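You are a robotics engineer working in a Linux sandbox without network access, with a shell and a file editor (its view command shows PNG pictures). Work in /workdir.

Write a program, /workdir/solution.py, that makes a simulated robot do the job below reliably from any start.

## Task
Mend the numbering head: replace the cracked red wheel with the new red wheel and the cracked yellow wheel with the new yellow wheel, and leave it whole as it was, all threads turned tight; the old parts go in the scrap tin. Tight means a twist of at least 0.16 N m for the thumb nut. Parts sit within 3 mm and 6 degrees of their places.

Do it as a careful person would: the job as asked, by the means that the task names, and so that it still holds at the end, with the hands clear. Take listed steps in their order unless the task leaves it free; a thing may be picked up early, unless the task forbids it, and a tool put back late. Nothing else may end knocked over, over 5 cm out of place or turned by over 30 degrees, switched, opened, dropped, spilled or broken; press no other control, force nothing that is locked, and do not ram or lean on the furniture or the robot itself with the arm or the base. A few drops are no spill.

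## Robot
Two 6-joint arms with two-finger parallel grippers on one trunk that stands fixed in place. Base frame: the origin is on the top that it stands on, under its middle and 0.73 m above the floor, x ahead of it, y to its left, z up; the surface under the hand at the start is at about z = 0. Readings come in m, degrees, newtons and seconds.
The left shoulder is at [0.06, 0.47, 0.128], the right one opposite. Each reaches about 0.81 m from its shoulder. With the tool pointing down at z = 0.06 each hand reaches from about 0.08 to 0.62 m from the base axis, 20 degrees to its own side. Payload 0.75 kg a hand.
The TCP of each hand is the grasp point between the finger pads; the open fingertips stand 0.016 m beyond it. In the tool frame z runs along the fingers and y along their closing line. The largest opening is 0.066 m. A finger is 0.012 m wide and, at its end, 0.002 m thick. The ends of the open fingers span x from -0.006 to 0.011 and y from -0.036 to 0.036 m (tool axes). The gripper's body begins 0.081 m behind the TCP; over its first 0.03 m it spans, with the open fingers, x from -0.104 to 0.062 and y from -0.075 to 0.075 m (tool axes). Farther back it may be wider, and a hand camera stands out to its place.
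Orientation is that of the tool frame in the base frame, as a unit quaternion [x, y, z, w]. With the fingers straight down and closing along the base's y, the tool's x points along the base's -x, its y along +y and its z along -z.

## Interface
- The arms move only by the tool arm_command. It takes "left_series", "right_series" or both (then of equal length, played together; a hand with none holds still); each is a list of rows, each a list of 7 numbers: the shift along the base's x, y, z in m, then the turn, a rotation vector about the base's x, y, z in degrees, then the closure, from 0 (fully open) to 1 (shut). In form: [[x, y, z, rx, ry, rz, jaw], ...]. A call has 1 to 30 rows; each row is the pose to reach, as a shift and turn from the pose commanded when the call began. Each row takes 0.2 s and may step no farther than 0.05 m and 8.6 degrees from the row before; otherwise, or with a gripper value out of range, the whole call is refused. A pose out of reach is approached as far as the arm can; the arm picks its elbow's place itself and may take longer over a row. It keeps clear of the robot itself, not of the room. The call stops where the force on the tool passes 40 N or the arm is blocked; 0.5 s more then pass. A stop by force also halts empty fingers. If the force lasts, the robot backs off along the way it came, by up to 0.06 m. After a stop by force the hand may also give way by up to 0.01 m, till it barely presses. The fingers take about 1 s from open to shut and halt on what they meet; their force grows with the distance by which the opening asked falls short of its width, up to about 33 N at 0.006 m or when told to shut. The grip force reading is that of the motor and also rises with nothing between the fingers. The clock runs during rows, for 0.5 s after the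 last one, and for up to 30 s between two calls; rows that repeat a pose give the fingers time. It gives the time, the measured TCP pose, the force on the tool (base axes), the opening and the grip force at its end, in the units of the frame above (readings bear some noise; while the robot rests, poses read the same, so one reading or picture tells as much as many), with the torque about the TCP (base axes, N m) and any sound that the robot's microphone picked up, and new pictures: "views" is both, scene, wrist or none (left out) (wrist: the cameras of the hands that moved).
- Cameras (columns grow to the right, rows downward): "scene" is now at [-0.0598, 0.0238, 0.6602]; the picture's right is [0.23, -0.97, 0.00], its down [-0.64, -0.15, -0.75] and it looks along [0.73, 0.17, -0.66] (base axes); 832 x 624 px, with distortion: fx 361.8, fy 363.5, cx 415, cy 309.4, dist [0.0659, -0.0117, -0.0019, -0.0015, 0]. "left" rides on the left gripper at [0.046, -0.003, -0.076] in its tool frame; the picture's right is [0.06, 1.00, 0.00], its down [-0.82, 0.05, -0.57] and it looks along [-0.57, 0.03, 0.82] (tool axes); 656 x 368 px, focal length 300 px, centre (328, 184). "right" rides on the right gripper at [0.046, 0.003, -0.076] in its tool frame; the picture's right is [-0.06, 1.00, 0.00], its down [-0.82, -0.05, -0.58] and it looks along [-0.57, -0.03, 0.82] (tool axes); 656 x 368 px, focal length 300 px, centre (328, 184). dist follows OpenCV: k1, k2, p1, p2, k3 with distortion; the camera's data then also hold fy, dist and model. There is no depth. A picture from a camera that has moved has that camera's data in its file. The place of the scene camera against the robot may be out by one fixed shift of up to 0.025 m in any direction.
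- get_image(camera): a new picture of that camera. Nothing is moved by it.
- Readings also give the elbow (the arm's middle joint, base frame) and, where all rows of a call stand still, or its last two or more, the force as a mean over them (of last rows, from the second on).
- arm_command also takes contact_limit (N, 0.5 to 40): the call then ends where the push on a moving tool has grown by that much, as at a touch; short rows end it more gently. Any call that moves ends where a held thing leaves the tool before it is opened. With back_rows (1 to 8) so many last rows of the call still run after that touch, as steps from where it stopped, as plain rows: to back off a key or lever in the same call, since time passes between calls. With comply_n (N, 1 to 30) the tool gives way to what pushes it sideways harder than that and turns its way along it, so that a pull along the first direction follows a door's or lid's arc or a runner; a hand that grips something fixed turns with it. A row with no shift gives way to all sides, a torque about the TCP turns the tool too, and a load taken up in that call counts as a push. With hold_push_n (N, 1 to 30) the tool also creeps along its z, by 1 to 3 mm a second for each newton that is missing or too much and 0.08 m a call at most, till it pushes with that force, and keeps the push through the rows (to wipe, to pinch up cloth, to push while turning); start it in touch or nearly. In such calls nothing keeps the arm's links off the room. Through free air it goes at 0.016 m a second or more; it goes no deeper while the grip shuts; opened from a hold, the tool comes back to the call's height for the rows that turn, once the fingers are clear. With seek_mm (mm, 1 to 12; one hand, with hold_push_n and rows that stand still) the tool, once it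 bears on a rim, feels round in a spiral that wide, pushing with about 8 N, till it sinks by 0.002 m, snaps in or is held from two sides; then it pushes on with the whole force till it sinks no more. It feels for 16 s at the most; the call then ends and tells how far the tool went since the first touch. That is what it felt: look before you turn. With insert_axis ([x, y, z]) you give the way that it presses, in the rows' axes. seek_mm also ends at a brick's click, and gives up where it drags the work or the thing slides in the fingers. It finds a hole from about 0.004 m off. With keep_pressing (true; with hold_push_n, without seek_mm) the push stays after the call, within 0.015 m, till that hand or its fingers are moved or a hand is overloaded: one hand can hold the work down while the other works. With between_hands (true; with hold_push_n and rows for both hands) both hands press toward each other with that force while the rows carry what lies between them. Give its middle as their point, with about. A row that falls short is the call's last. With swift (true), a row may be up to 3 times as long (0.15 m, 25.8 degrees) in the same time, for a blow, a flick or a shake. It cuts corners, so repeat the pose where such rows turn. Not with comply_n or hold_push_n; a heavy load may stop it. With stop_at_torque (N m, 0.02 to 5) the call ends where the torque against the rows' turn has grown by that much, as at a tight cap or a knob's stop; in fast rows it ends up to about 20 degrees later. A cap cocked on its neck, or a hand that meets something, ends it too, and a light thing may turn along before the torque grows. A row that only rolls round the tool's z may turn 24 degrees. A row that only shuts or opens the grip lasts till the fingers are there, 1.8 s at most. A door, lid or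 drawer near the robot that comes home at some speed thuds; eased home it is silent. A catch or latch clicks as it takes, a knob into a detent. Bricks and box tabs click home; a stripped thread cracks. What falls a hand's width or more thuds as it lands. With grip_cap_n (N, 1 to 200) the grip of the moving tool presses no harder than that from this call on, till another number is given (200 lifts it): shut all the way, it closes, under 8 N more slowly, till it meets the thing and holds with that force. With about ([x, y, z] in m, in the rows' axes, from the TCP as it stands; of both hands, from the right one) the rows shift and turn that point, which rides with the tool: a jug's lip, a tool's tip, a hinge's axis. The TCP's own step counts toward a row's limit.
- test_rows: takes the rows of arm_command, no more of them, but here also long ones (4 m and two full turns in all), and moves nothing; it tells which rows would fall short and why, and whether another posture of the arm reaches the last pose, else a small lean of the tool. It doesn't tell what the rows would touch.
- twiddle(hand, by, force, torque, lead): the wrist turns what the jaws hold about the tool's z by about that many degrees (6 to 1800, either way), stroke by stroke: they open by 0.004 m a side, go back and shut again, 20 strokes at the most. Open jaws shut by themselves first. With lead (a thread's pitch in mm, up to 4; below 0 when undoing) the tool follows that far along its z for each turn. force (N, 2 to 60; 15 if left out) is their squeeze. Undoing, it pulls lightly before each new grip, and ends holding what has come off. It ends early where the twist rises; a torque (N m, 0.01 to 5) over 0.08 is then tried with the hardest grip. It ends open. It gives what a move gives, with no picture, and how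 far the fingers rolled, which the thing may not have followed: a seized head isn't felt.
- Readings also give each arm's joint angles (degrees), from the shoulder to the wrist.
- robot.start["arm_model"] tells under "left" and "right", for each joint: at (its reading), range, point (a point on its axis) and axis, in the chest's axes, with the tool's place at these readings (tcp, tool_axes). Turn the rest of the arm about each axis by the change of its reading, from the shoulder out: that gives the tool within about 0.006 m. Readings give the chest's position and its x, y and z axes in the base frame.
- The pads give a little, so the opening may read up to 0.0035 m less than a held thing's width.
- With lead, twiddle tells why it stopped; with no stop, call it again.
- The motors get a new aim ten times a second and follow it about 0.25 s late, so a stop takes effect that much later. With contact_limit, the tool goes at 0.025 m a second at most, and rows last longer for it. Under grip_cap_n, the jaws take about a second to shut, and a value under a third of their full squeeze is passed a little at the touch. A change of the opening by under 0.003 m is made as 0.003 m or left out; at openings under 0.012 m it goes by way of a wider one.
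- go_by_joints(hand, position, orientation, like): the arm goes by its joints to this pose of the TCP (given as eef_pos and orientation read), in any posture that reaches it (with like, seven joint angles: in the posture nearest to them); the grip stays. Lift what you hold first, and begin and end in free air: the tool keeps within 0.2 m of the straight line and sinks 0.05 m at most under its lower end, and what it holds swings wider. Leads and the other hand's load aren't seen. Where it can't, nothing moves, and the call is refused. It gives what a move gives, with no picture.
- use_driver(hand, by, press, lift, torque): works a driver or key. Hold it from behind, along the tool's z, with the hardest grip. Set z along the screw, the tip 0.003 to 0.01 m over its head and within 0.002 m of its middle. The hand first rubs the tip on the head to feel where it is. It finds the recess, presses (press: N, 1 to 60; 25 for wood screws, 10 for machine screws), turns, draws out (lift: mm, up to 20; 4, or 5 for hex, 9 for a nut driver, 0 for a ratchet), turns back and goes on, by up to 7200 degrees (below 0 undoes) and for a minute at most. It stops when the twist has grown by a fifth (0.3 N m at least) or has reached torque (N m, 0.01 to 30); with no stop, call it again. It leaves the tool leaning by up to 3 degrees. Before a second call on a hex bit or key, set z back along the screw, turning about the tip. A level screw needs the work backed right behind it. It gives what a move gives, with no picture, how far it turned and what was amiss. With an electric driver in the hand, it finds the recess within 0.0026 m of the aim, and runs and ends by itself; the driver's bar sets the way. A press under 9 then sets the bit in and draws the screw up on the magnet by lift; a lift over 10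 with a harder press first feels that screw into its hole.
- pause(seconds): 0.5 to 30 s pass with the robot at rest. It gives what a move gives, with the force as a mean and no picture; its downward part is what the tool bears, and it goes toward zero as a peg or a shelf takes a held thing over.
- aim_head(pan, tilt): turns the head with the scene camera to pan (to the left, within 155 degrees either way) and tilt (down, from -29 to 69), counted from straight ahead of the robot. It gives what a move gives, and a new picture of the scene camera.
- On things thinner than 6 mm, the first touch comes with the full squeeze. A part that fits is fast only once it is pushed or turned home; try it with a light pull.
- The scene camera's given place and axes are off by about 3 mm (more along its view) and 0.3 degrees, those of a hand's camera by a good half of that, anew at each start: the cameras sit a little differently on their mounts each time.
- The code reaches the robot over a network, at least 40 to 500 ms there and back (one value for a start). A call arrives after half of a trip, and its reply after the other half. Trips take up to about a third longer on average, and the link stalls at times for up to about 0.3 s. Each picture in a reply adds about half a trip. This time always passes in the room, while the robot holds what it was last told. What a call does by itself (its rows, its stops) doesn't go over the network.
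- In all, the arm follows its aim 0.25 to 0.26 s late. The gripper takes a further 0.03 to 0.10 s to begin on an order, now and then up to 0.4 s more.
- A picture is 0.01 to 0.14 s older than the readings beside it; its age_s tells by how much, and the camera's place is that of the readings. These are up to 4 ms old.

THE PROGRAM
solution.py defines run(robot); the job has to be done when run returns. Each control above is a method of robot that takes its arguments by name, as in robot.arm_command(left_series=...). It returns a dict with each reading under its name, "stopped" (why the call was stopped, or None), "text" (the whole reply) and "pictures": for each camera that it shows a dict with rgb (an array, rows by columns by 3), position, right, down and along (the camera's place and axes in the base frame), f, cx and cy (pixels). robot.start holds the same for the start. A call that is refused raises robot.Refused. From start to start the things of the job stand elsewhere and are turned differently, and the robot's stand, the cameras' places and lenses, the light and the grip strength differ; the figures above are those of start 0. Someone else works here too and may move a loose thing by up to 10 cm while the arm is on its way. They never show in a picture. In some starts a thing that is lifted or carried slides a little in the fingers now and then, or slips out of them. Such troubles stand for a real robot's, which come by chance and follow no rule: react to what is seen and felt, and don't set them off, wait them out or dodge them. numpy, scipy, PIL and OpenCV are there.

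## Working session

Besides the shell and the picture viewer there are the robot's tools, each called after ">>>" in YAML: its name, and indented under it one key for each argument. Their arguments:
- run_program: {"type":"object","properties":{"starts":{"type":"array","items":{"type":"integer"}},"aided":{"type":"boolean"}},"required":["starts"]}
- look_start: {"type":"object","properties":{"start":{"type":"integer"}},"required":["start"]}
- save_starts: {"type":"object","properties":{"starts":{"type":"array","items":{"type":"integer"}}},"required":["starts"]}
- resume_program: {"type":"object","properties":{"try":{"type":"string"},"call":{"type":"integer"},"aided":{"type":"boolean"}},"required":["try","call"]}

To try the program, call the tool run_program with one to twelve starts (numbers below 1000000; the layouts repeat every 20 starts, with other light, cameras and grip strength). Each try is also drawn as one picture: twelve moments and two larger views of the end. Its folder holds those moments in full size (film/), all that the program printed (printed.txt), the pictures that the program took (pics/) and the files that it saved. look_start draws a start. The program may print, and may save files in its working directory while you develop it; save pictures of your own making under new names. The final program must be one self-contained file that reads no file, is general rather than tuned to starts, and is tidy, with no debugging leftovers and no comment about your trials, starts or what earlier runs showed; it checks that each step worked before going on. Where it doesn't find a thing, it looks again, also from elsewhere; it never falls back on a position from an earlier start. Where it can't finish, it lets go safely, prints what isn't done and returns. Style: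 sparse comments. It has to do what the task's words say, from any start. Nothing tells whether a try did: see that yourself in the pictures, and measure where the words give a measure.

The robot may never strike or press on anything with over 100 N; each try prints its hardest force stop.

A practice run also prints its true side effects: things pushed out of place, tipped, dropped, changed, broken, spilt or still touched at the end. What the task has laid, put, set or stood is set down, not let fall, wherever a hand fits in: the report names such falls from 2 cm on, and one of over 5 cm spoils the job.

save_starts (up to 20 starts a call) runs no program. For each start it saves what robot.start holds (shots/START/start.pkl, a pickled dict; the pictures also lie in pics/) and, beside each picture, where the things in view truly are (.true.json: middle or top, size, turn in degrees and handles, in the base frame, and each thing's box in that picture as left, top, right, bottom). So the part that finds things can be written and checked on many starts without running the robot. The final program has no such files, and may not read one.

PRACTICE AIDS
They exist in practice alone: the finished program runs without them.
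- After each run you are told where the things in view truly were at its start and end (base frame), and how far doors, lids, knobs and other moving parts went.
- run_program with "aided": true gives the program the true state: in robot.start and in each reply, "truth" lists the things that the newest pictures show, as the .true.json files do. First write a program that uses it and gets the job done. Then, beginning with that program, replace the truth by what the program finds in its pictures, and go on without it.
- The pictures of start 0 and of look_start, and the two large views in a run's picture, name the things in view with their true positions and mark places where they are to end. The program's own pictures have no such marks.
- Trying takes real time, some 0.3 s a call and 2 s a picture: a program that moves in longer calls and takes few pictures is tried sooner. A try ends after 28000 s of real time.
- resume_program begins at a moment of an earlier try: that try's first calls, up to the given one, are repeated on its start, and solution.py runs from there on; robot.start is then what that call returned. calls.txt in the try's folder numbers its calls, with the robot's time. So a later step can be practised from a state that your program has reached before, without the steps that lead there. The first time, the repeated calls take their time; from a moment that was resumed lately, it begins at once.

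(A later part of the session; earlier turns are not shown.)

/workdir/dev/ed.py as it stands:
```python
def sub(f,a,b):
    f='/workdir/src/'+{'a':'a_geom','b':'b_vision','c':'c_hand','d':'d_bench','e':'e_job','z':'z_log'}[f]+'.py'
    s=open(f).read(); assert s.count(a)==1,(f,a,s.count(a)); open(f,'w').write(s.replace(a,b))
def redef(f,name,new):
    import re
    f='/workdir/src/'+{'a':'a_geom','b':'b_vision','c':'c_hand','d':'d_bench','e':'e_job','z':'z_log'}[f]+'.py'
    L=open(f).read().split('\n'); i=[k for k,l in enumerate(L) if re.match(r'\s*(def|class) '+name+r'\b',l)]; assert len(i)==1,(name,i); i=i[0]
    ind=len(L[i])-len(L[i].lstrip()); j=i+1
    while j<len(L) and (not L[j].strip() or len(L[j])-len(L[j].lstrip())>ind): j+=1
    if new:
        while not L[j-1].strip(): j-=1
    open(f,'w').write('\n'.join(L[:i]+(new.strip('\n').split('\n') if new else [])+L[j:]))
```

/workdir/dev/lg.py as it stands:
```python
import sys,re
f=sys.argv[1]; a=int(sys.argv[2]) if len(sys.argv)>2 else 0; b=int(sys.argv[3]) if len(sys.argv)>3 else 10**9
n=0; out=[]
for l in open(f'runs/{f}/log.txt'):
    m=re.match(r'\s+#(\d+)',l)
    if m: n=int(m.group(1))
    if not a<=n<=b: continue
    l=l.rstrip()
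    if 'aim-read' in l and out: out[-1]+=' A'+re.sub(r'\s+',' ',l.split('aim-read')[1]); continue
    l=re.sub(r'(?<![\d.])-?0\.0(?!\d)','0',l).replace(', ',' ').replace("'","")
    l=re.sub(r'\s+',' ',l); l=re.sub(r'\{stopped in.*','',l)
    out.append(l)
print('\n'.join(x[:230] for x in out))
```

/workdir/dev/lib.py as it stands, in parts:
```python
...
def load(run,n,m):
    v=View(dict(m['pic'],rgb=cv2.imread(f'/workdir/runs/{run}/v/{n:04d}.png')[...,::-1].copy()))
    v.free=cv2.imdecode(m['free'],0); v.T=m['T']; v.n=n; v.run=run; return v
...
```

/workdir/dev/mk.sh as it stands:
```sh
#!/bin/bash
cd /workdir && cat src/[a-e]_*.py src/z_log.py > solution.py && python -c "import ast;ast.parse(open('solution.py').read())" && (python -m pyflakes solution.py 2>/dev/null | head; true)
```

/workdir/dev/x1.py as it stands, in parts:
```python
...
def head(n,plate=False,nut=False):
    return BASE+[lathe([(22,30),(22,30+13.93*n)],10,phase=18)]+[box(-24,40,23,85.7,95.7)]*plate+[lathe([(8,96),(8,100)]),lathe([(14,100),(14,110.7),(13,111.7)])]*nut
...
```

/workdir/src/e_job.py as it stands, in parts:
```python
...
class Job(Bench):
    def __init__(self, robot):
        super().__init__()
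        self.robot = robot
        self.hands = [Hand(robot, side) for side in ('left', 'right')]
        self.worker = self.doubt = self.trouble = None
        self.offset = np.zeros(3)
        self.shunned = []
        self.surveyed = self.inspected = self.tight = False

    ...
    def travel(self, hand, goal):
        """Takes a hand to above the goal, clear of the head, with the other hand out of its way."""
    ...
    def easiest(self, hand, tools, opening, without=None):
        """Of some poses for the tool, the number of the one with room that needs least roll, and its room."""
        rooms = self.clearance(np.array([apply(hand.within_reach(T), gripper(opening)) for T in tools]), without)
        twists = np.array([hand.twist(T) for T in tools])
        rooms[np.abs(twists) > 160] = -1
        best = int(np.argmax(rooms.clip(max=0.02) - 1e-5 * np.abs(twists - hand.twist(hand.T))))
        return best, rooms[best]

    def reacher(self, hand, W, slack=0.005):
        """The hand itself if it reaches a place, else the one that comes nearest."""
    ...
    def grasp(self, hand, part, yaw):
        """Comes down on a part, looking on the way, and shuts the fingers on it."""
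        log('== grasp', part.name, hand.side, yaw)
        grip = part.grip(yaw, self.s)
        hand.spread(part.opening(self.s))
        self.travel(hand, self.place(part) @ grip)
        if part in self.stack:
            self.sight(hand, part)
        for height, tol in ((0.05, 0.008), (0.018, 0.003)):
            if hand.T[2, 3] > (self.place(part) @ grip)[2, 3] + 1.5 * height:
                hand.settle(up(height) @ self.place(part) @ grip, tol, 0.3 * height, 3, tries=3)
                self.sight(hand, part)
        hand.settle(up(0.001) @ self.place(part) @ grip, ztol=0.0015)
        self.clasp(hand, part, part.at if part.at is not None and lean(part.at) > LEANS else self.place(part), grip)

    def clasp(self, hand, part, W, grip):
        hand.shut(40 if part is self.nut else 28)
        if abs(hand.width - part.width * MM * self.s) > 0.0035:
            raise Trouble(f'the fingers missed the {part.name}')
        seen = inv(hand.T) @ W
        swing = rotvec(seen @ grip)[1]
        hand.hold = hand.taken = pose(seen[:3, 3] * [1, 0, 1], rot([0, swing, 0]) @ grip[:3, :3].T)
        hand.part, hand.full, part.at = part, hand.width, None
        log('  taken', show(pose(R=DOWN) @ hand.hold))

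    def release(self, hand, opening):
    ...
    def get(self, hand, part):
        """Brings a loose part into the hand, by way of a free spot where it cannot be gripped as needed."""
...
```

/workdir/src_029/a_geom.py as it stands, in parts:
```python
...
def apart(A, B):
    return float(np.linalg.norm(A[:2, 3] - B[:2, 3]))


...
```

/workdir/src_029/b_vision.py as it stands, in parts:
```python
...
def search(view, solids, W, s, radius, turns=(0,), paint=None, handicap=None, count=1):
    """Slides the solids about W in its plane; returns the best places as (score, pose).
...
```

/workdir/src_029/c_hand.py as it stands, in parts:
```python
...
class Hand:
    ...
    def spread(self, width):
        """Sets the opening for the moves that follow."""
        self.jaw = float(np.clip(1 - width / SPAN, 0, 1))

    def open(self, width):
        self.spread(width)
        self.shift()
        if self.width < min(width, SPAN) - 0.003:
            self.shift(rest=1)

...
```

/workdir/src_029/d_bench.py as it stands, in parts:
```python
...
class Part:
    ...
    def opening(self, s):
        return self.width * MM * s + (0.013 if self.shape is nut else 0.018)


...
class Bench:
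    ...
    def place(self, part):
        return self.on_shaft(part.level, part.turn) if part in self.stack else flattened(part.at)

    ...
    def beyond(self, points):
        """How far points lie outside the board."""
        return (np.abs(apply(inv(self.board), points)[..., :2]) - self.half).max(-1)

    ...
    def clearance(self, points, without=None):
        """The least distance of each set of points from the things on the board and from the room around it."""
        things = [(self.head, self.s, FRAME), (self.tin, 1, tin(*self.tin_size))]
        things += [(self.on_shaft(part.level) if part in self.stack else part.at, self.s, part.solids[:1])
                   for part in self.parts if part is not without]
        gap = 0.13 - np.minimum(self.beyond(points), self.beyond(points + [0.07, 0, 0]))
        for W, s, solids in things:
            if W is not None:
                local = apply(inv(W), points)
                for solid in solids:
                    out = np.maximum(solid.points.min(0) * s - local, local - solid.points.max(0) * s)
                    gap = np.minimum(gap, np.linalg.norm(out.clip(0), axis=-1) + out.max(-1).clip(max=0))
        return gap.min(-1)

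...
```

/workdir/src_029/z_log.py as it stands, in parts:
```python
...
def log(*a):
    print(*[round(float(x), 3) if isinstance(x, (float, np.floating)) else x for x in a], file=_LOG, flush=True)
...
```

View /workdir/runs/029_start35/film.png

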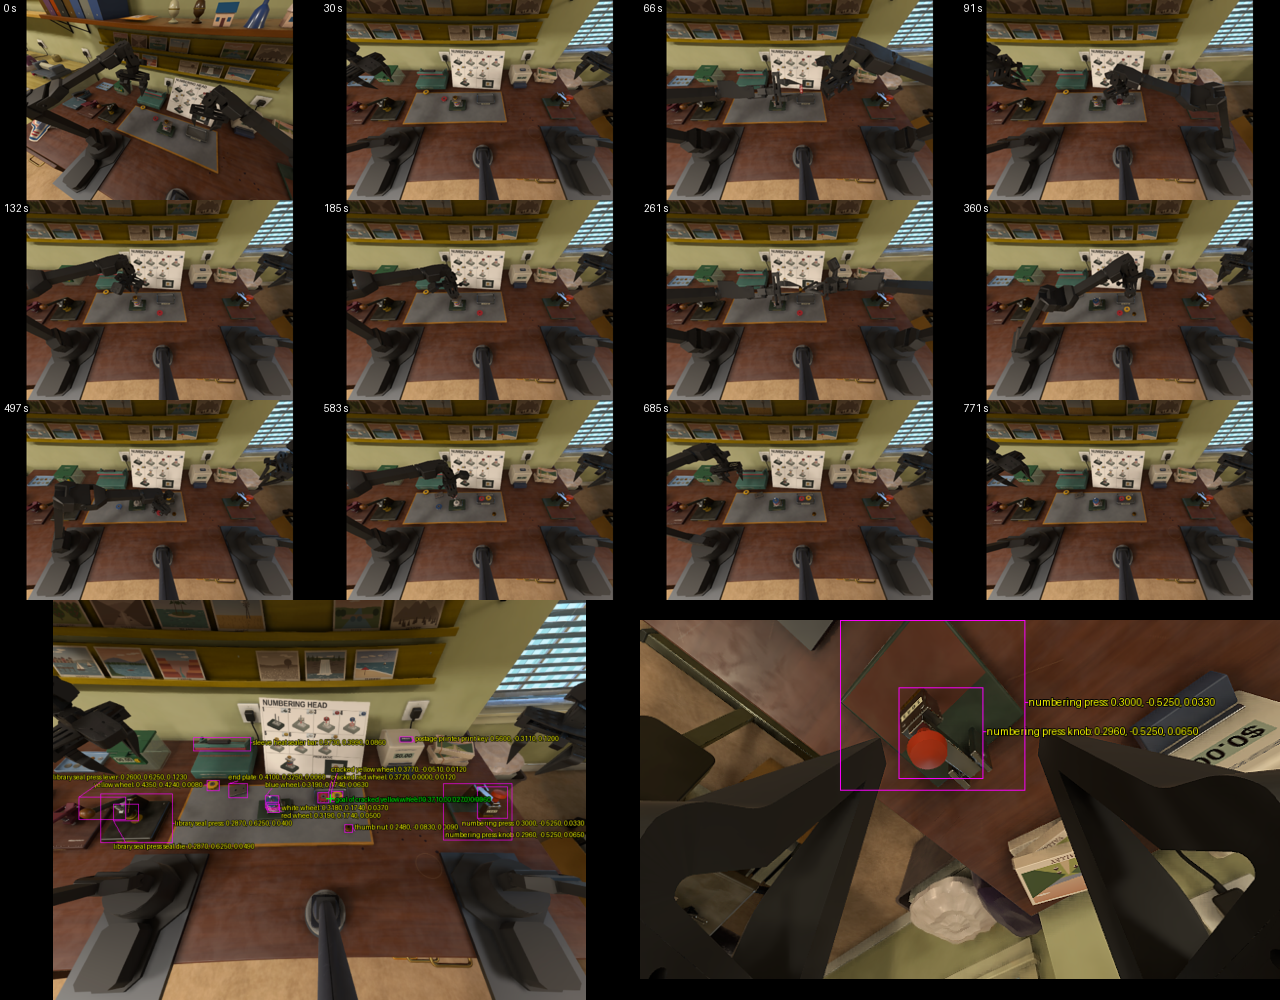

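View /workdir/pics/m.png

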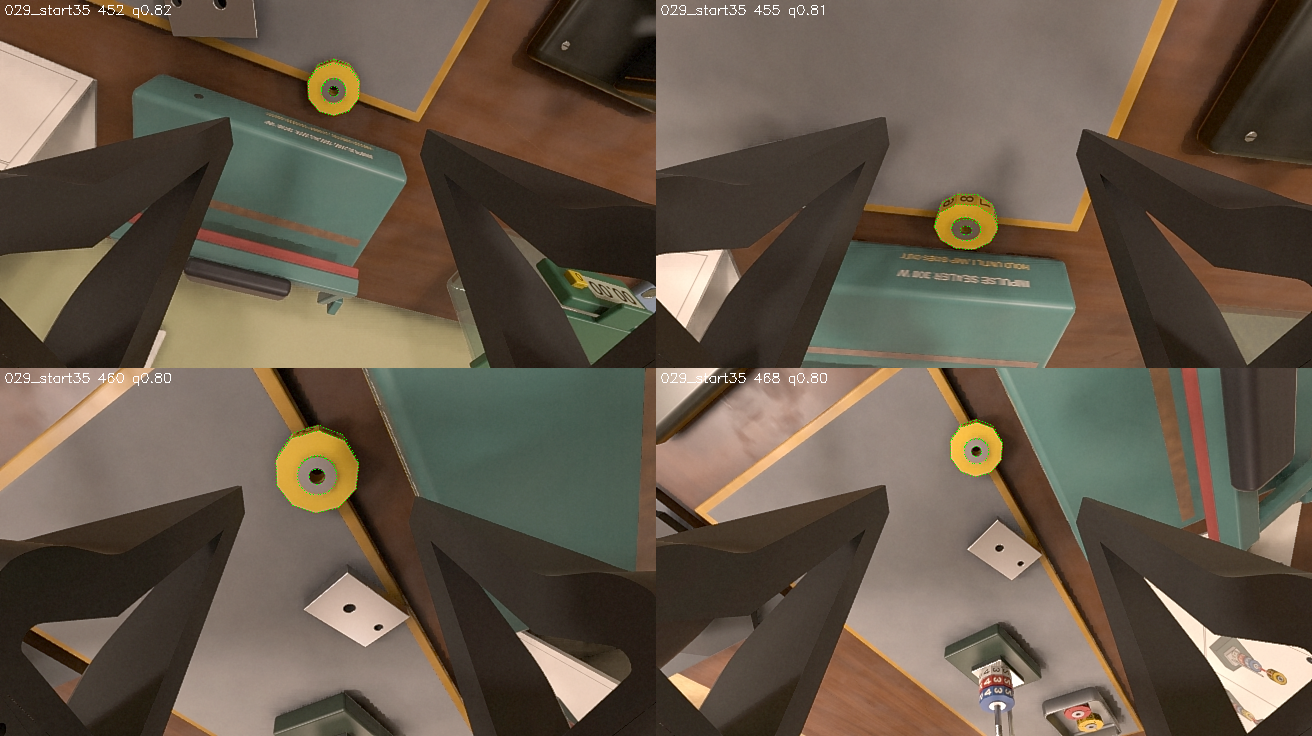

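```bash
cd /workdir && python - <<'EOF'
import json,glob,numpy as np,collections
D=collections.defaultdict(list)
for d in sorted(glob.glob('shots/*')):
    T={}
    for c in ('scene','left','right'):
        try:
            for t in json.load(open(d+'/pics/000_%s.true.json'%c))['things']: T[t['name']]=t
        except Exception as e: pass
    b=T.get('grey baize board') or T.get('white wheel')
    if not b: continue
    a=np.radians(b['yaw']+90); R=np.array([[np.cos(a),np.sin(a)],[-np.sin(a),np.cos(a)]])
    for n,t in T.items():
        if 'centre' in t:
            p=R@(np.array(t['centre'][:2])-b['centre'][:2])
            D[n].append([*p,t['centre'][2],*(t.get('size',[0,0,0])+[0])[:3], t.get('yaw',b['yaw'])-b['yaw']])
np.set_printoptions(precision=3,suppress=True,linewidth=200)
for n,v in D.items():
    v=np.array(v)
    print(n.ljust(28),len(v),v.min(0),v.max(0))
EOF
```

```text
white wheel                  40 [0.    0.    0.036 0.039 0.041 0.013 0.   ] [0.    0.    0.048 0.042 0.044 0.014 0.   ]
red wheel                    40 [ -0.041   0.088   0.008   0.039   0.041   0.013 -80.   ] [  0.12    0.2     0.018   0.042   0.044   0.014 260.   ]
blue wheel                   40 [0.    0.    0.063 0.039 0.041 0.013 0.   ] [0.    0.    0.075 0.042 0.044 0.014 0.   ]
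yellow wheel                 40 [ -0.053   0.248   0.008   0.039   0.041   0.013 -84.   ] [  0.124   0.336   0.018   0.042   0.044   0.014 235.   ]
end plate                    40 [-0.001 -0.008  0.087  0.059  0.042  0.009  0.   ] [ 0.001 -0.007  0.101  0.064  0.046  0.01   0.   ]
thumb nut                    40 [0.    0.    0.1   0.026 0.025 0.014 0.   ] [0.    0.    0.114 0.028 0.027 0.015 0.   ]
cracked red wheel            40 [0.    0.    0.049 0.039 0.041 0.013 0.   ] [0.    0.    0.061 0.042 0.044 0.014 0.   ]
cracked yellow wheel         40 [0.    0.    0.076 0.039 0.041 0.013 0.   ] [0.    0.    0.089 0.042 0.044 0.014 0.   ]
scrap tin                    21 [ 0.05  -0.207  0.012  0.121  0.079  0.02   0.   ] [ 0.056 -0.194  0.023  0.137  0.092  0.024  0.   ]
service block                34 [0.    0.    0.052 0.111 0.079 0.099 0.   ] [0.    0.    0.064 0.12  0.086 0.107 0.   ]
grey baize board             30 [ 0.     0.    -0.004  0.648  0.251  0.011  0.   ] [0.    0.    0.005 0.696 0.269 0.012 0.   ]
leaflet                      18 [ 0.241 -0.197  0.113  0.388  0.178  0.245 -6.   ] [ 0.275 -0.126  0.138  0.439  0.201  0.277  4.   ]
sleeve heat sealer bar       27 [0.258 0.222 0.086 0.    0.    0.    0.   ] [0.261 0.227 0.096 0.    0.    0.    0.   ]
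sleeve heat sealer           13 [0.247 0.223 0.029 0.22  0.175 0.076 0.   ] [0.251 0.227 0.038 0.22  0.175 0.076 0.   ]
library seal press lever     21 [-0.054  0.454  0.123  0.     0.     0.     0.   ] [-0.047  0.457  0.132  0.     0.     0.     0.   ]
library seal press seal die  10 [-0.027  0.454  0.049  0.     0.     0.     0.   ] [-0.02   0.457  0.059  0.     0.     0.     0.   ]
postage printer print key    21 [ 0.233 -0.487  0.12   0.     0.     0.     0.   ] [ 0.239 -0.484  0.13   0.     0.     0.     0.   ]
numbering press knob         18 [-0.035 -0.696  0.065  0.     0.     0.     0.   ] [-0.027 -0.694  0.074  0.     0.     0.     0.   ]
postage printer              16 [ 0.246 -0.487  0.053  0.132  0.175  0.125  0.   ] [ 0.251 -0.484  0.062  0.132  0.175  0.125  0.   ]
numbering press              18 [-0.031 -0.696  0.033  0.152  0.165  0.086  0.   ] [-0.023 -0.694  0.042  0.152  0.165  0.086  0.   ]
postcard bundle              11 [  0.256  -0.712   0.001   0.14    0.09    0.022 -19.   ] [ 0.273 -0.701  0.049  0.14   0.09   0.022  7.   ]
sleeve heat sealer plug      1 [0.405 0.125 0.125 0.036 0.04  0.043 0.   ] [0.405 0.125 0.125 0.036 0.04  0.043 0.   ]
picture postcard             2 [ 0.395 -0.184  0.308  0.14   0.09   0.002  0.   ] [ 0.395 -0.184  0.308  0.14   0.09   0.002  0.   ]
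library seal press           2 [-0.024  0.456  0.044  0.152  0.15   0.1   -1.   ] [-0.021  0.457  0.045  0.152  0.15   0.1    0.   ]
coin counting bank zero key  1 [0.19  0.509 0.074 0.    0.    0.    0.   ] [0.19  0.509 0.074 0.    0.    0.    0.   ]
coin counting bank lid       1 [0.266 0.544 0.099 0.    0.    0.    0.   ] [0.266 0.544 0.099 0.    0.    0.    0.   ]
```

```bash
cd /workdir && python dev/lg.py 029_start27 0 2000 | awk '/^ #/{n=$1} /^=/{s=$0} /^ head/{y=$7; gsub(/\]/,"",y); if (p!="" && (y-p>1.5||p-y>1.5)) print n, s, $0; p=y}' | cut -c1-150; python dev/lg.py 029_start22 620 642 | cut -c1-200
```

```text
#149 == grasp thumb nut left -107.509  head [349.7 198.2 9.5 0 0 -95.4] skew [ 1.07 -1.29 -0.01]
#166 == grasp thumb nut left -103.703  head [346.8 197.1 9.6 0 0 -98.9] skew [ 1. -1.44 -0.01]
#185 == grasp thumb nut left -100.868  head [345.2 196.6 9.6 0 0 -100.8] skew [ 0.96 -1.52 -0.01]
#283 == grasp blue wheel left -162  head [341.2 195.2 10.4 0 0 -103.3] skew [ 0.59 -0.96 -0.01]
 #620 835 L (1r [1.1 -0.1 -1.3 -0.1 0.2 -0.5]) > p [234.3 34.2 27.3] z [-2.6 -1.4] y168.5 F [1.0 -0.8 0.4] T0.03 w37.8/0 A [-1.87 0.9 -4.82] [ 1.3 -2.11 0.55]
 #621 836 L (1r [1.8 0.7 0 0.1 -0.1 0.4]) > p [233.4 36.1 24.8] z [-2.8 -0.6] y168.6 F [-1.5 2.0 -0.1] T-0.03 w37.8/0 A [ 0.79 -0.3 -2.32] [ 0.74 -2.47 0.81]
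 #622 837 L (1r [2.5 -0.9 4.0 -0.5 -0.3 0.3]) > p [235.0 36.5 24.7] z [-2.6 -0.7] y168.6 F [-0.2 -0.1 0.4] T0.02 w37.8/0 A [ 1.71 -1.62 1.77] [ 0.29 -2.56 1.11]
 #623 838 L (1r [1.2 -1.3 6.1 -0.5 -0.1 0.3]) > p [236.0 38.0 25.0] z [-2.9 -0.3] y169.0 F [0 0.2 -0.5] T0.00 w37.8/0 A [ 1.87 -4.39 7.55] [-0.53 -2.99 1.08]
 #624 839 L (2r [0 0 0 0 0 0]) > p [236.2 38.3 25.5] z [-2.8 -0.3] y169.1 F [-0.4 0.6 -0.3] T0.00 w24.5/33 {grip_cap_n: 40} A [ 1.67 -4.69 7.05] [-0.52 -2.88 0.96]
 taken [-1.0 0 -18.9 0.5 0 -162.0]
== turn over thumb nut
 #625 841 L (6r [0 0 156.0 0 0 0]) > p [239.7 31.5 174.6] z [-3.0 0.2] y169.2 F [-0.9 -0.1 -1.7] T-0.05 w24.5/33 A [-1.83 2.11 13.93] [-0.99 -3.07 0.85]
 #626 844 L (10r [0 0 0 -0.4 3.4 226.7]) > p [238.5 32.9 187.7] z [-0.1 3.2] y35.3 F [-1.7 1.9 -1.7] T-0.04 w24.5/33 A [-0.63 0.71 0.83] [-4.08 -0.19 1.49]
 #627 845 L (3r [-28.5 -12.9 92.3 -4.4 2.4 0.8]) > p [214.3 20.0 280.7] z [-2.6 -0.9] y37.1 F [-1.5 3.8 -2.2] T-0.01 w24.5/33 A [-4.93 0.71 0.13] [-4.4 -0.36 0.6 ]
 #628 848 L (12r [0 0 0 -90.0 0 0]) > p [211.0 17.5 285.0] z [-2.5 -57.2] y34.7 F [-0.2 -0.2 1.4] T-0.02 w24.5/33 A [-1.63 3.21 -4.17] [-3.66 0.36 0.29]
 #629 851 R (9r [-67.0 339.0 0.5 -0.6 0.9 56.9]) > p [211.1 -134.1 279.0] z [0.2 -0.2] y35.5 F [-0.3 -1.7 -1.9] T-0.05 w65.9/0 A [-0.6 1.6 -1.81] [ 1.9 -0.28 -0.65]
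 #630 854 R (12r [0 0 0 90.0 0 0]) > p [208.2 -128.4 280.5] z [-0.3 57.3] y36.1 F [-0.1 0.1 0.4] T-0.02 w65.9/0 A [ 2.3 -4.1 -3.31] [ 1.81 0.88 -0.77]
 see 631 thumb nut q0.71 [1.0 -27.0 24.0 -0.2 6.5 10.2]
 rel [8.4 13.6 121.2 -2.8 4.2 88.5] [0 0 21.5 0 0 90.0]
 #632 857 R (6r [-17.7 48.8 -5.8 -4.7 -1.5 1.8]) > p [193.9 -84.1 268.9] z [-0.9 57.1] y38.0 F [-0.3 -1.3 -0.2] T0.01 w65.9/0 A [-1.09 0.36 2.53] [1.95 0.8 0.35]
 see 633 thumb nut q0.72 [-2.0 1.0 -3.3 -1.5 -0.2 0.5]
 rel [10.9 -2.0 78.6 -0.7 0.6 89.3] [0 0 21.5 0 0 90.0]
 #634 858 R (3r [-5.6 27.9 7.0 -0.9 -0.7 0.1]) > p [187.3 -56.4 275.5] z [-1.1 57.0] y38.7 F [0.3 -1.6 0] T0.02 w65.9/0 A [-0.05 0.59 2.93] [1.98 0.58 0.17]
 see 635 thumb nut q0.61 [-3.7 2.2 -4.2 4.2 -3.4 19.4]
 rel [-0.7 0 56.1 4.1 -3.6 89.4] [0 0 21.5 0 0 90.0]
 #636 860 R (2r [0.2 16.6 -0.8 5.4 -0.5 -0.3]) > p [188.6 -39.0 274.4] z [-0.7 57.3] y39.2 F [-0.4 -1.8 0.1] T-0.01 w65.9/0 A [-1.17 -0.25 3.27] [2.47 0.89 0.37]
 see 637 thumb nut q0.61 [0.6 0.9 -4.3 2.9 -2.0 -0.3]
 rel [-1.8 1.3 42.9 3.4 -2.1 90.6] [0 0 21.5 0 0 90.0]
 #638 862 R (3r [-0.3 21.5 -1.1 4.0 0.7 0.4]) > p [189.3 -17.8 273.4] z [-1.2 57.2] y38.8 F [-0.3 -1.9 -0.8] T0.03 w65.9/0 A [-2.15 0.06 3.18] [2.63 0.6 0.25]
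 rel [0.5 0.8 21.8 0 -0.2 89.7] [0 0 21.5 0 0 90.0]
 #639 864 R (2r [0 0 0 0 0 0]) > p [193.4 -17.0 269.8] z [-0.6 57.2] y37.9 F [0.6 -2.3 -1.2] T-0.02 w0/26 {grip_cap_n: 40} A [-6.25 -0.74 6.78] [2.77 0.29 0.88]
TROUBLE the fingers missed the thumb nut
===== tighten the thumb nut
 #640 866 R (1r [0 0 0 0 0 0]) > p [190.0 -16.5 271.6] z [-0.9 57.2] y38.5 F [0 -1.7 -0.2] T0.01 w50.0/0 A [-2.85 -1.24 4.98] [2.53 0.58 0.56]
 #641 867 L (2r [0 0 0 0 0 0]) > p [215.8 19.4 281.1] z [-1.8 -57.2] y35.7 F [-0.2 0.2 0] T0.02 w24.5/33 A [-6.43 1.31 -0.27] [-3.9 0.11 -0.39]
== put aside thumb nut
 #642 870 R (15r [90.0 -453.4 -1.6 -79.5 57.9 -56.2]) > p [274.9 -466.9 274.7] z [0.4 1.4] y-34.7 F [-1.4 1.6 -1.3] T-0.05 w50.0/0 A [ 2.25 -4.24 0.28] [-0.16 -1.81 -1.41]
```

```bash
cd /workdir && python dev/lg.py 029_start27 0 2000 | awk '/^ #/{n=$1} /^=/{s=$0} /^ head/{if (s!=ps) print n, $2,$3,$7, s; ps=s}' | cut -c1-70 | head -24; python dev/lg.py 029_start27 136 167 | grep -v "^ see\|on shaft" | cut -c1-200
```

```text
#66 [352.5 199.3 -91.2] == grasp thumb nut left -108.349
#79 [353.6 198.8 -91.2] == grasp thumb nut left -107.365
#95 [353.6 198.8 -91.3] == grasp thumb nut left -107.333
#107 [353.7 198.9 -91.2] == grasp thumb nut left -107.561
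#120 [353.5 199.3 -91.2] == grasp thumb nut left -107.514
#132 [353.8 199.0 -91.3] == grasp thumb nut left -107.495
#149 [349.7 198.2 -95.4] == grasp thumb nut left -107.509
#166 [346.8 197.1 -98.9] == grasp thumb nut left -103.703
#185 [345.2 196.6 -100.8] == grasp thumb nut left -100.868
#230 [342.7 197.8 -100.6] == grasp end plate left 180
#253 [342.8 196.5 -101.1] == grasp cracked yellow wheel left 162
#283 [341.2 195.2 -103.3] == grasp blue wheel left -162
#310 [339.0 196.4 -103.7] == grasp cracked red wheel left -162
#344 [339.8 196.3 -104.0] ===== check the stripped head
#384 [340.1 196.6 -103.9] == bring red wheel
#415 [340.2 196.6 -104.1] == bring blue wheel
#488 [339.0 196.5 -103.7] == bring yellow wheel
#518 [339.7 196.4 -104.1] == bring end plate
#594 [339.3 196.8 -103.8] == grasp thumb nut left 215.753
#606 [339.5 196.4 -103.7] == grasp thumb nut left 215.204
#623 [339.3 196.7 -103.5] == grasp thumb nut left 215.192
#640 [339.9 196.7 -103.7] == grasp thumb nut left 215.33
#652 [339.5 196.2 -103.8] == grasp thumb nut left 215.449
#665 [339.3 196.4 -103.6] == grasp thumb nut left 215.125
 #137 226 L (1r [0.3 -0.2 -18.8 0.6 0.4 -0.3]) > p [352.8 199.5 126.8] z [-1.5 -0.1] y161.5 F [-0.5 -0.8 0.2] T0.02 w37.8/0 A [ 1.98 1.65 16.26] [ 0.29 -0.1 -0.03]
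 #138 228 L (2r [0 0 0 0 0 0]) > p [352.5 198.9 125.9] z [-1.5 0] y161.4 F [-0.2 -1.0 1.9] T-0.01 w24.1/34 {grip_cap_n: 40} A [ 2.28 2.25 17.16] [ 0.18 -0.09 0.08]
 taken [-1.1 0 -22.2 -0.1 0 107.5]
 #139 230 L (8r [0 0 0 0 0 0]) > p [352.6 198.9 125.8] z [-1.5 0] y161.4 F [-1.7 0.7 9.1] T-0.01 w24.1/33 {hold_push_n: 7} A [ 2.18 2.25 17.26] [ 0.18 -0.09 0.08]
 #140 234 L (14r [0 0 0 7.7 -1.0 311.7]) > p [353.3 199.0 126.5] z [-1.6 0.3] y112.2 F [-1.0 1.9 10.7] T-0.03 w23.8/33 {hold_push_n: 7} A [ 1.48 2.15 16.56] [-0.04 -0.2 1.1 ]
 #141 235 L (1r [0 0 4.0 0 0 0]) > p [353.3 199.0 126.5] z [-1.6 0.3] y112.6 F [1.0 -0.8 7.4] T-0.03 w23.8/32 A [ 1.48 2.15 20.56] [-0.04 -0.2 0.69]
 #142 236 L (1r [0 0 4.0 0 0 0]) > p [353.2 199.0 126.5] z [-1.6 0.3] y112.7 F [1.9 -1.3 -0.6] T-0.06 w23.8/33 A [ 1.58 2.15 24.56] [-0.05 -0.2 0.59]
 #143 237 L (1r [0 0 4.0 0 0 0]) > p [350.9 199.7 127.6] z [-2.3 0.5] y112.7 F [1.8 -2.2 -6.0] T-0.06 w23.8/33 A [ 3.92 1.45 27.46] [-0.33 -0.84 0.6 ]
 #144 238 L (1r [0.8 -0.2 4.0 0 0 0]) > p [349.9 200.3 128.3] z [-2.9 0.8] y112.7 F [0.3 -0.3 -8.8] T-0.05 w23.8/33 A [ 5.72 0.62 30.76] [-0.61 -1.48 0.6 ]
 #145 239 L (1r [0 0 -4.0 0 0 0]) > p [349.9 200.0 128.1] z [-2.9 0.8] y112.8 F [-1.8 -1.2 -7.1] T-0.01 w23.7/33 A [ 5.72 0.92 26.96] [-0.61 -1.48 0.44]
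 #146 241 L (1r [0 0 0 0 0 0]) > p [349.9 199.1 127.2] z [-2.7 0.9] y112.7 F [0 -0.6 -1.6] T0.01 w37.6/0 A [ 5.72 1.82 27.86] [-0.64 -1.32 0.6 ]
 #147 242 L (2r [0 0 55.4 0 0 0]) > p [350.7 198.7 176.7] z [-3.5 1.6] y112.5 F [-0.8 0.2 -1.3] T-0.03 w37.6/0 A [ 4.92 2.22 33.78] [-1.4 -2.06 0.77]
== grasp thumb nut left -107.509
 #148 246 L (14r [0 0 0 -7.7 1.0 -311.3]) > p [354.2 197.2 182.0] z [-2.4 0.7] y162.5 F [0.9 -1.1 0.5] T0.02 w37.6/0 A [ 1.42 3.72 28.48] [-0.55 -1.01 -0.64]
 #149 247 L (1r [-0.6 1.6 -7.4 -0.7 -0.8 -1.4]) > p [352.2 198.8 175.5] z [-1.8 0.1] y160.2 F [3.0 -2.1 0.4] T0.06 w37.6/0 A [ 2.86 3.74 27.61] [-0.58 -1.24 0.3 ]
 head [349.7 198.2 9.5 0 0 -95.4] skew [ 1.07 -1.29 -0.01]
 #151 249 L (2r [-2.1 -0.5 -29.4 -0.1 -0.1 -2.6]) > p [351.0 200.2 151.2] z [-1.2 -0.2] y158.1 F [0.5 -0.9 1.1] T0.00 w37.6/0 A [ 1.97 1.8 22.56] [-0.32 -0.72 -0.23]
 #152 250 L (1r [-1.1 -1.7 -6.3 0.3 0.4 -0.8]) > p [350.9 200.0 147.6] z [-1.0 -0.5] y157.7 F [0.6 -0.5 1.2] T0.01 w37.6/0 A [ 1. 0.26 19.88] [ 0.2 -0.15 -0.71]
 head [349.8 197.9 9.4 0 0 -95.5] skew [ 0.98 -1.33 -0.01]
 #154 252 L (1r [-0.9 -1.8 -19.3 0.6 0.5 -0.5]) > p [350.6 199.2 128.9] z [-1.6 0] y157.2 F [0.5 0.1 1.0] T0.01 w37.6/0 A [ 0.35 -0.73 19.23] [ 0.29 -0.23 -0.6 ]
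 #155 253 L (1r [-0.7 -1.1 -1.6 0.2 0 0]) > p [349.5 198.5 126.5] z [-1.6 0.1] y157.0 F [0.1 -0.2 1.3] T0.03 w37.6/0 A [ 0.76 -1.15 20.05] [ 0.35 -0.2 -0.47]
 #156 255 L (2r [0 0 0 0 0 0]) > p [348.5 198.2 123.9] z [-2.0 0.4] y156.8 F [0.4 0.5 1.9] T-0.01 w24.1/33 {grip_cap_n: 40} A [ 1.76 -0.85 22.65] [ 0.04 -0.61 -0.22]
 taken [-1.4 0 -19.2 0.4 0 107.5]
 #157 257 L (8r [0 0 0 0 0 0]) > p [348.6 198.3 123.8] z [-1.9 0.4] y156.8 F [-1.4 1.9 9.0] T-0.02 w24.1/33 {hold_push_n: 7} A [ 1.66 -0.95 22.75] [ 0.06 -0.5 -0.22]
 #158 261 L (14r [0 0 0 7.8 -2.5 315.8]) > p [348.9 198.2 124.7] z [-1.9 0.7] y111.6 F [-1.0 2.5 8.6] T-0.06 w23.8/33 {hold_push_n: 7} A [ 1.36 -0.85 21.85] [-0.23 -0.47 0.92]
 #159 262 L (1r [0 0 4.0 0 0 0]) > p [348.9 198.2 124.7] z [-2.0 0.7] y112.2 F [2.4 -0.3 -2.8] T-0.04 w23.8/33 A [ 1.36 -0.85 25.85] [-0.2 -0.62 0.34]
 #160 263 L (1r [0 0 4.0 0 0 0]) > p [348.9 198.1 124.8] z [-2.3 1.0] y112.3 F [1.9 -1.5 -5.8] T-0.02 w23.8/33 A [ 1.36 -0.75 29.75] [-0.49 -0.85 0.25]
 #161 264 L (1r [0 0 4.0 0 0 0]) > p [346.8 198.7 125.4] z [-3.0 1.2] y112.3 F [0.8 -2.1 -8.7] T-0.04 w23.8/33 A [ 3.46 -1.31 33.15] [-0.68 -1.54 0.25]
 #162 265 L (1r [0 0 -4.0 0 0 0]) > p [346.0 198.6 125.1] z [-3.0 1.2] y112.3 F [-0.3 -0.8 -6.6] T-0.08 w23.8/33 A [ 4.26 -1.21 29.45] [-0.75 -1.64 0.25]
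 #163 267 L (1r [0 0 0 0 0 0]) > p [345.0 198.2 125.0] z [-3.3 1.3] y112.1 F [-0.7 0.1 -1.3] T0.00 w37.8/0 A [ 5.26 -0.81 29.55] [-0.78 -1.9 0.41]
 #164 268 L (2r [0 0 57.4 0 0 0]) > p [346.9 197.7 176.0] z [-3.4 1.9] y112.1 F [0 0.4 -1.6] T-0.01 w37.8/0 A [ 3.36 -0.31 35.96] [-1.41 -2.02 0.42]
== grasp thumb nut left -103.703
 #165 272 L (14r [0 0 0 -7.7 2.5 -311.0]) > p [348.5 195.5 181.3] z [-2.5 1.1] y161.9 F [1.8 -2.3 1.3] T0.03 w37.8/0 A [ 1.76 1.89 30.66] [-0.65 -1.08 -0.54]
 #166 273 L (1r [1.3 2.4 -6.9 -0.9 -0.8 -0.9]) > p [348.1 196.0 175.6] z [-1.7 0.4] y160.5 F [1.8 -2.2 0.8] T0.05 w37.8/0 A [ 3.44 3.78 29.47] [-0.85 -1.11 -0.07]
 head [346.8 197.1 9.6 0 0 -98.9] skew [ 1. -1.44 -0.01]
```

```bash
cd /workdir && cat > dev/un.py <<'EOF'
import re,glob,sys
for pat in sys.argv[1:]:
  for d in sorted(glob.glob(f'runs/{pat}_start*')):
    out=[]; lev=None; z=None; 
    for l in open(d+'/log.txt'):
        if l.startswith('== ') and out and 'grasp thumb' not in l: break
        m=re.search(r'on shaft thumb nut (\S+)',l)
        if m: lev=float(m.group(1))
        m=re.search(r"\[([^\]]*)\]\) > p \[\S+ \S+ (\S+)\]",l)
        if m:
            row=[float(x) for x in m.group(1).split(',')]; z1=float(m.group(2))
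            if 'hold_push' in l and row[5]>100: out.append('%.1f%+.1f'%(lev-95.3,z1-z))
            if row[:3]==[0,0,-4.0] and not any(row[3:]) and out: out[-1]+='P'
            z=z1
    print(d[5:8]+d[14:],' '.join(out))
EOF
python dev/un.py 020 021 029
```

```text
0200 1.0+0.2 2.2+0.2 3.3+0.1 4.3+0.4 5.1+0.4 6.4+0.4
02010 1.4+0.6 2.6+0.9 3.7+0.7 4.7+1.0 5.7+0.7P 6.7+0.7P 7.6+0.7P 8.8+1.0P 9.9-0.4
02012 0.7+0.5 1.7+1.0 3.1+0.6 4.2+0.6 4.9+0.5 5.9+0.7P 7.0+0.4P 8.2+0.8
02013 0.6+0.7 1.9+0.7 3.0+0.9 3.9+1.0 6.7+0.5P 6.1+0.8P 7.0+0.1
02014 0.0+0.7 1.7+0.5 2.2+0.5 4.0+0.6 5.3+0.7P 6.5+0.5P 7.2+0.0
02015 1.7+0.5 2.7+0.9 3.8+1.0 4.8+1.0 6.1+1.2P 6.5+0.7
02017 1.3+0.5 2.7+1.1 3.8+1.1 4.8+1.1 5.9+1.1P 6.6+0.9P 7.9+0.9P 8.8+0.8
02018 0.2+0.4 -0.1+0.7 1.5+0.0 3.6-0.4 4.9+0.0 5.0+0.1
02019 -0.1+0.5 1.1+0.5 2.2+0.6 3.2+0.4 4.3+0.9 5.3+0.8
0202 0.5+0.9 2.0+0.6 2.9+0.6 3.8+0.8 4.9+0.8 6.1+0.7P 6.9+0.7P 8.0-0.3
02026 1.0+0.6 2.0+0.5 3.2+0.5 4.2+0.8 5.7+0.6P 6.8+0.6P 7.8-0.1
0207 0.2+0.6 1.7+0.6 2.7+0.8 3.9+0.6 5.2+0.5P 5.8+0.8P 7.1+0.9P 8.4+0.6P 9.4+0.4
02140 -0.4+0.0 1.3+0.0 2.6+0.2 3.3+0.3 4.2+0.0 5.5-0.1
02141 0.2+0.5 1.8+0.6 2.7+0.3 3.8+0.6 5.0+0.4 6.1+0.5P 6.9+0.5
02143 1.2+0.0 2.5-0.5 3.9-0.1 4.7-0.2 5.8-0.6P 6.9-0.4P 8.2-0.3
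02144 1.0+0.7 1.7+0.8 2.7+1.0 4.0+0.5 5.2+0.7 6.0+0.2
02145 1.6+0.9 3.1+0.5 4.3+0.8 4.6+1.3 5.3+0.8P 7.2+0.8P 7.2+1.0
02146 0.5+1.0 2.2+1.0 3.2+0.8 4.3+0.8 5.4+0.7P 6.5+0.9P 7.6+0.0
02148 0.3+0.8 1.7+0.8 2.9+0.6 3.8+0.8 5.0+1.0 5.9+0.9P 7.4+1.1P 8.4+0.2
02149 0.1+0.7 1.2+0.8 2.4+1.0 3.9+1.1 4.9+1.0 5.7+1.2P 6.6+0.5P 7.6+0.6P 8.6-0.1
02151 -0.7+0.8 0.2+0.9 3.3+0.9 2.4+0.8 3.5+0.8 6.6+0.5P 5.5+0.2P 7.6+0.4
02156 0.9+0.7 3.3+0.4 4.4+0.6 5.1+0.5 5.6+0.5P 7.5+0.7P 8.6+0.5P 10.2+0.2
02157 1.9+0.1 3.0+1.2 4.3+1.0 5.9+1.0P 6.2+0.3P 7.5+0.8P 8.2+1.0P 9.8+0.5
02158 0.2+0.2 2.1+1.0 2.7+0.3 3.7+0.3 4.1+0.9 5.7+0.2
02922 -0.4+0.4 0.6+0.7 1.7+0.5 2.5+0.9 3.5+0.6 5.0+0.6P 6.0+0.6
02927 0.7+0.8 2.1+0.5 3.2+1.0 4.1+0.9 5.1+0.5 6.4+0.7P 7.7+0.9P 8.7+0.9P 9.9+0.0
02930 1.5-0.1 3.1+0.2 4.1+0.9 5.4+0.5P 6.2+0.4P 7.4+0.6P 8.4+0.3P 9.8+0.5P 10.8+0.0
02933 1.5+0.6 3.0+0.6 4.0+0.9 4.8+0.7 5.9+0.6P 6.8+0.8P 8.1+0.2
02935 1.3+0.7 2.4+1.0 3.8+1.0 4.6+0.6 5.7+0.6P 6.9+0.4
02939 1.0+0.7 2.1+1.0 3.3+0.5 4.1+0.7 5.4+0.8P 6.5+0.9
```

```bash
cd /workdir && cat > dev/un2.py <<'EOF'
import re,glob,sys
for pat in sys.argv[1:]:
  for d in sorted(glob.glob(f'runs/{pat}_start*')):
    pulls=[]; cur=None; seen=False; yaws=[]
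    for l in open(d+'/log.txt'):
        if l.startswith('== ') and seen and 'grasp thumb' not in l: break
        m=re.match(r'\s+head \[(.*?)\]',l)
        if m: yaws.append(float(m.group(1).split(',')[-1]))
        m=re.search(r"\[([^\]]*)\]\) > p \[\S+ \S+ (\S+)\].* F \[\S+ \S+ (\S+)\]",l)
        if m:
            row=[float(x) for x in m.group(1).split(',')]
            if 'hold_push' in l and row[5]>100: cur=[]; seen=True; pulls.append(cur)
            elif cur is not None and row[2]==4.0: cur.append(float(m.group(3)))
            else: cur=None
    pulls=[p for p in pulls if p]
    print(d[5:8]+d[14:],'turn %.0f'%(yaws[-1]-yaws[3]),' | '.join(' '.join('%.0f'%f for f in p) for p in pulls))
EOF
python dev/un2.py 020 021 029
```

```text
0200 turn 0 0 0 -2 -2
02010 turn 0 -0 -5 -8 | 3 -7 | -2 -6 -8 | 2 -7 | 8 1 -1 -2
02012 turn -2 -2 -6 -10 | 1 -5 -8 | -0 -1 -1 -1
02013 turn -2 -1 -5 -9 | 2 -6 -8 | 6 1 -3 -2 -1
02014 turn -0 -2 -7 | 6 -2 -6 -10 | 3 -1 -2 -1 -2
02015 turn -1 -2 -6 -10 | 0 -1 -3 -1 -1
02017 turn -0 3 -4 -9 | 1 -3 -7 | 2 -6 -8 | 1 -1 -1 -1
02018 turn -0 2 1 -1 -1
02019 turn 0 -0 -1 -1 -1
0202 turn -0 1 -4 -8 | -1 -4 -7 | 4 -2 -2 -1 -1
02026 turn -3 0 -5 -10 | -0 -7 | 6 1 -2 -1
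0207 turn -8 7 -7 | 6 -5 -9 | -0 -5 -9 | 5 -5 -9 | 0 -1 -2 -1
02140 turn 0 -1 0 -3 -1
02141 turn -0 -2 -7 | -1 -2 -1 -1
02143 turn -0 -0 0 0 -2 -5 -7 | 3 0 0 -1 -3 -6 -9 | 4 0 -1 -2
02144 turn -0 4 -3 -2 -2
02145 turn -0 6 -3 -8 | -1 -5 -8 | 2 -3 -2 -2
02146 turn -1 3 -5 -9 | -2 -7 | 3 -2 0 -2 -1
02148 turn -0 -2 -8 | 1 -8 | 4 -2 -1 -2 -1
02149 turn 0 -1 -6 -10 | 2 -6 -8 | 2 -6 -9 | 6 -2 -2 -2 -2
02151 turn -1 4 1 0 -3 -11 | 0 0 -2 -5 -8 | 7 -2 -2 -0
02156 turn -1 6 -5 -8 | 0 -4 -8 | -2 -6 -8 | 5 -1 -1 -1
02157 turn -1 2 -4 -7 | 0 -4 -8 | 0 -6 -8 | 4 -4 -8 | 1 -3 -1 -0
02158 turn -0 5 -1 -2 -2
02922 turn 0 6 0 -5 -7 | 3 -0 -2 -2
02927 turn -10 7 -1 -6 -9 | -3 -6 -9 | 2 -4 -8 | 8 1 0 -1 -2
02930 turn 0 3 -2 -6 -9 | 2 -2 -8 | -2 -4 -10 | 9 1 -4 -6 -10 | 9 -1 -5 -10 | 4 -0 0 -0 -0
02933 turn -2 5 -4 -7 | 0 -5 -6 -10 | 7 1 -2 -2 -2
02935 turn -0 -2 -7 | 5 -2 -3 -1 -1
02939 turn 0 5 -4 -8 | 5 -1 -2 -0
```

```bash
cd /workdir && cat > /tmp/e2.py <<'EOF'
exec(open('dev/ed.py').read())
sub('d', '''        """The least distance of each set of points from the things on the board and from the room around it."""
''', '''        """The least distance of each set of points from the things on the board.

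        Low down beside and behind the board, where other things stand, it is taken to be next to none."""
''')
sub('d', '''        gap = 0.13 - np.minimum(self.beyond(points), self.beyond(points + [0.07, 0, 0]))
''', '''        leeway = np.interp(points[..., 2] - self.head[2, 3], (0.06, 0.13), (0.025, 0.11))
        gap = leeway - np.minimum(self.beyond(points), self.beyond(points + [0.07, 0, 0]))
        gap = np.maximum(gap, 0.004 + gap / 20)
''')
sub('e', '''        self.shunned = []
''', '''        self.shunned, self.foiled = [], []
''')
sub('e', '''        rooms[np.abs(twists) > 160] = -1
''', '''        rooms[np.abs(twists) > 160] = -1
        for bad in self.foiled:
            alike = np.array([apart(T, bad) < 0.02 and abs(T[:3, 1] @ bad[:3, 1]) > 0.9 for T in tools])
            rooms[alike] = rooms[alike].clip(max=-0.003)
''')
sub('e', '''        hand.spread(part.opening(self.s))
        self.travel(hand, self.place(part) @ grip)
''', '''        hand.spread(part.opening(self.s))
        self.travel(hand, self.place(part) @ grip)
        self.foiled.append(self.place(part) @ grip)
''')
sub('e', '''        hand.part, hand.full, part.at = part, hand.width, None
''', '''        hand.part, hand.full, part.at = part, hand.width, None
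        self.foiled.clear()
''')
EOF
python /tmp/e2.py && dev/mk.sh && python - <<'EOF'
import json,glob,numpy as np
for k in range(20):
    T={}
    for c in ('scene','left','right'):
        for t in json.load(open(f'/workdir/shots/{k}/pics/000_{c}.true.json'))['things']: T[t['name']]=t
    b=T['white wheel']
    a=np.radians(b['yaw']+90); R=np.array([[np.cos(a),np.sin(a)],[-np.sin(a),np.cos(a)]])
    print(k,b['centre'][:2],[ (R@(np.array(T[n]['centre'][:2])-b['centre'][:2])).round(3).tolist() for n in('red wheel','yellow wheel')])
EOF
```

```text
0 [0.35, 0.026] [[0.018, 0.124], [0.117, 0.304]]
1 [0.341, 0.149] [[0.043, 0.109], [0.009, 0.329]]
2 [0.325, 0.067] [[-0.013, 0.152], [0.008, 0.336]]
3 [0.325, -0.016] [[0.007, 0.114], [0.048, 0.307]]
4 [0.362, 0.107] [[0.104, 0.092], [0.053, 0.292]]
5 [0.322, 0.088] [[0.075, 0.1], [-0.053, 0.286]]
6 [0.354, 0.194] [[0.01, 0.135], [-0.0, 0.248]]
7 [0.353, 0.197] [[0.043, 0.137], [-0.031, 0.31]]
8 [0.319, 0.208] [[0.101, 0.122], [0.11, 0.251]]
9 [0.321, 0.125] [[-0.041, 0.194], [0.069, 0.331]]
10 [0.307, 0.072] [[0.026, 0.115], [0.055, 0.326]]
11 [0.333, 0.077] [[0.106, 0.088], [0.12, 0.286]]
12 [0.336, 0.127] [[0.024, 0.128], [0.02, 0.334]]
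13 [0.317, 0.157] [[0.081, 0.151], [0.052, 0.331]]
14 [0.31, 0.087] [[0.002, 0.176], [0.07, 0.282]]
15 [0.317, 0.171] [[0.058, 0.106], [0.124, 0.254]]
16 [0.357, 0.169] [[0.001, 0.161], [0.006, 0.264]]
17 [0.322, 0.069] [[0.074, 0.2], [0.05, 0.27]]
18 [0.305, 0.015] [[0.083, 0.181], [0.107, 0.31]]
19 [0.354, 0.112] [[0.12, 0.096], [0.037, 0.32]]
```

```bash
cd /workdir && sed -i 's/- 1e-5 \* np.abs(twists/- 1e-6 * np.abs(twists/' src/e_job.py && grep -n "1e-6 \* np.abs" src/e_job.py && dev/mk.sh && rm -rf src_030 && cp -r src src_030
```

```text
66:        best = int(np.argmax(rooms.clip(max=0.02) - 1e-6 * np.abs(twists - hand.twist(hand.T))))
```

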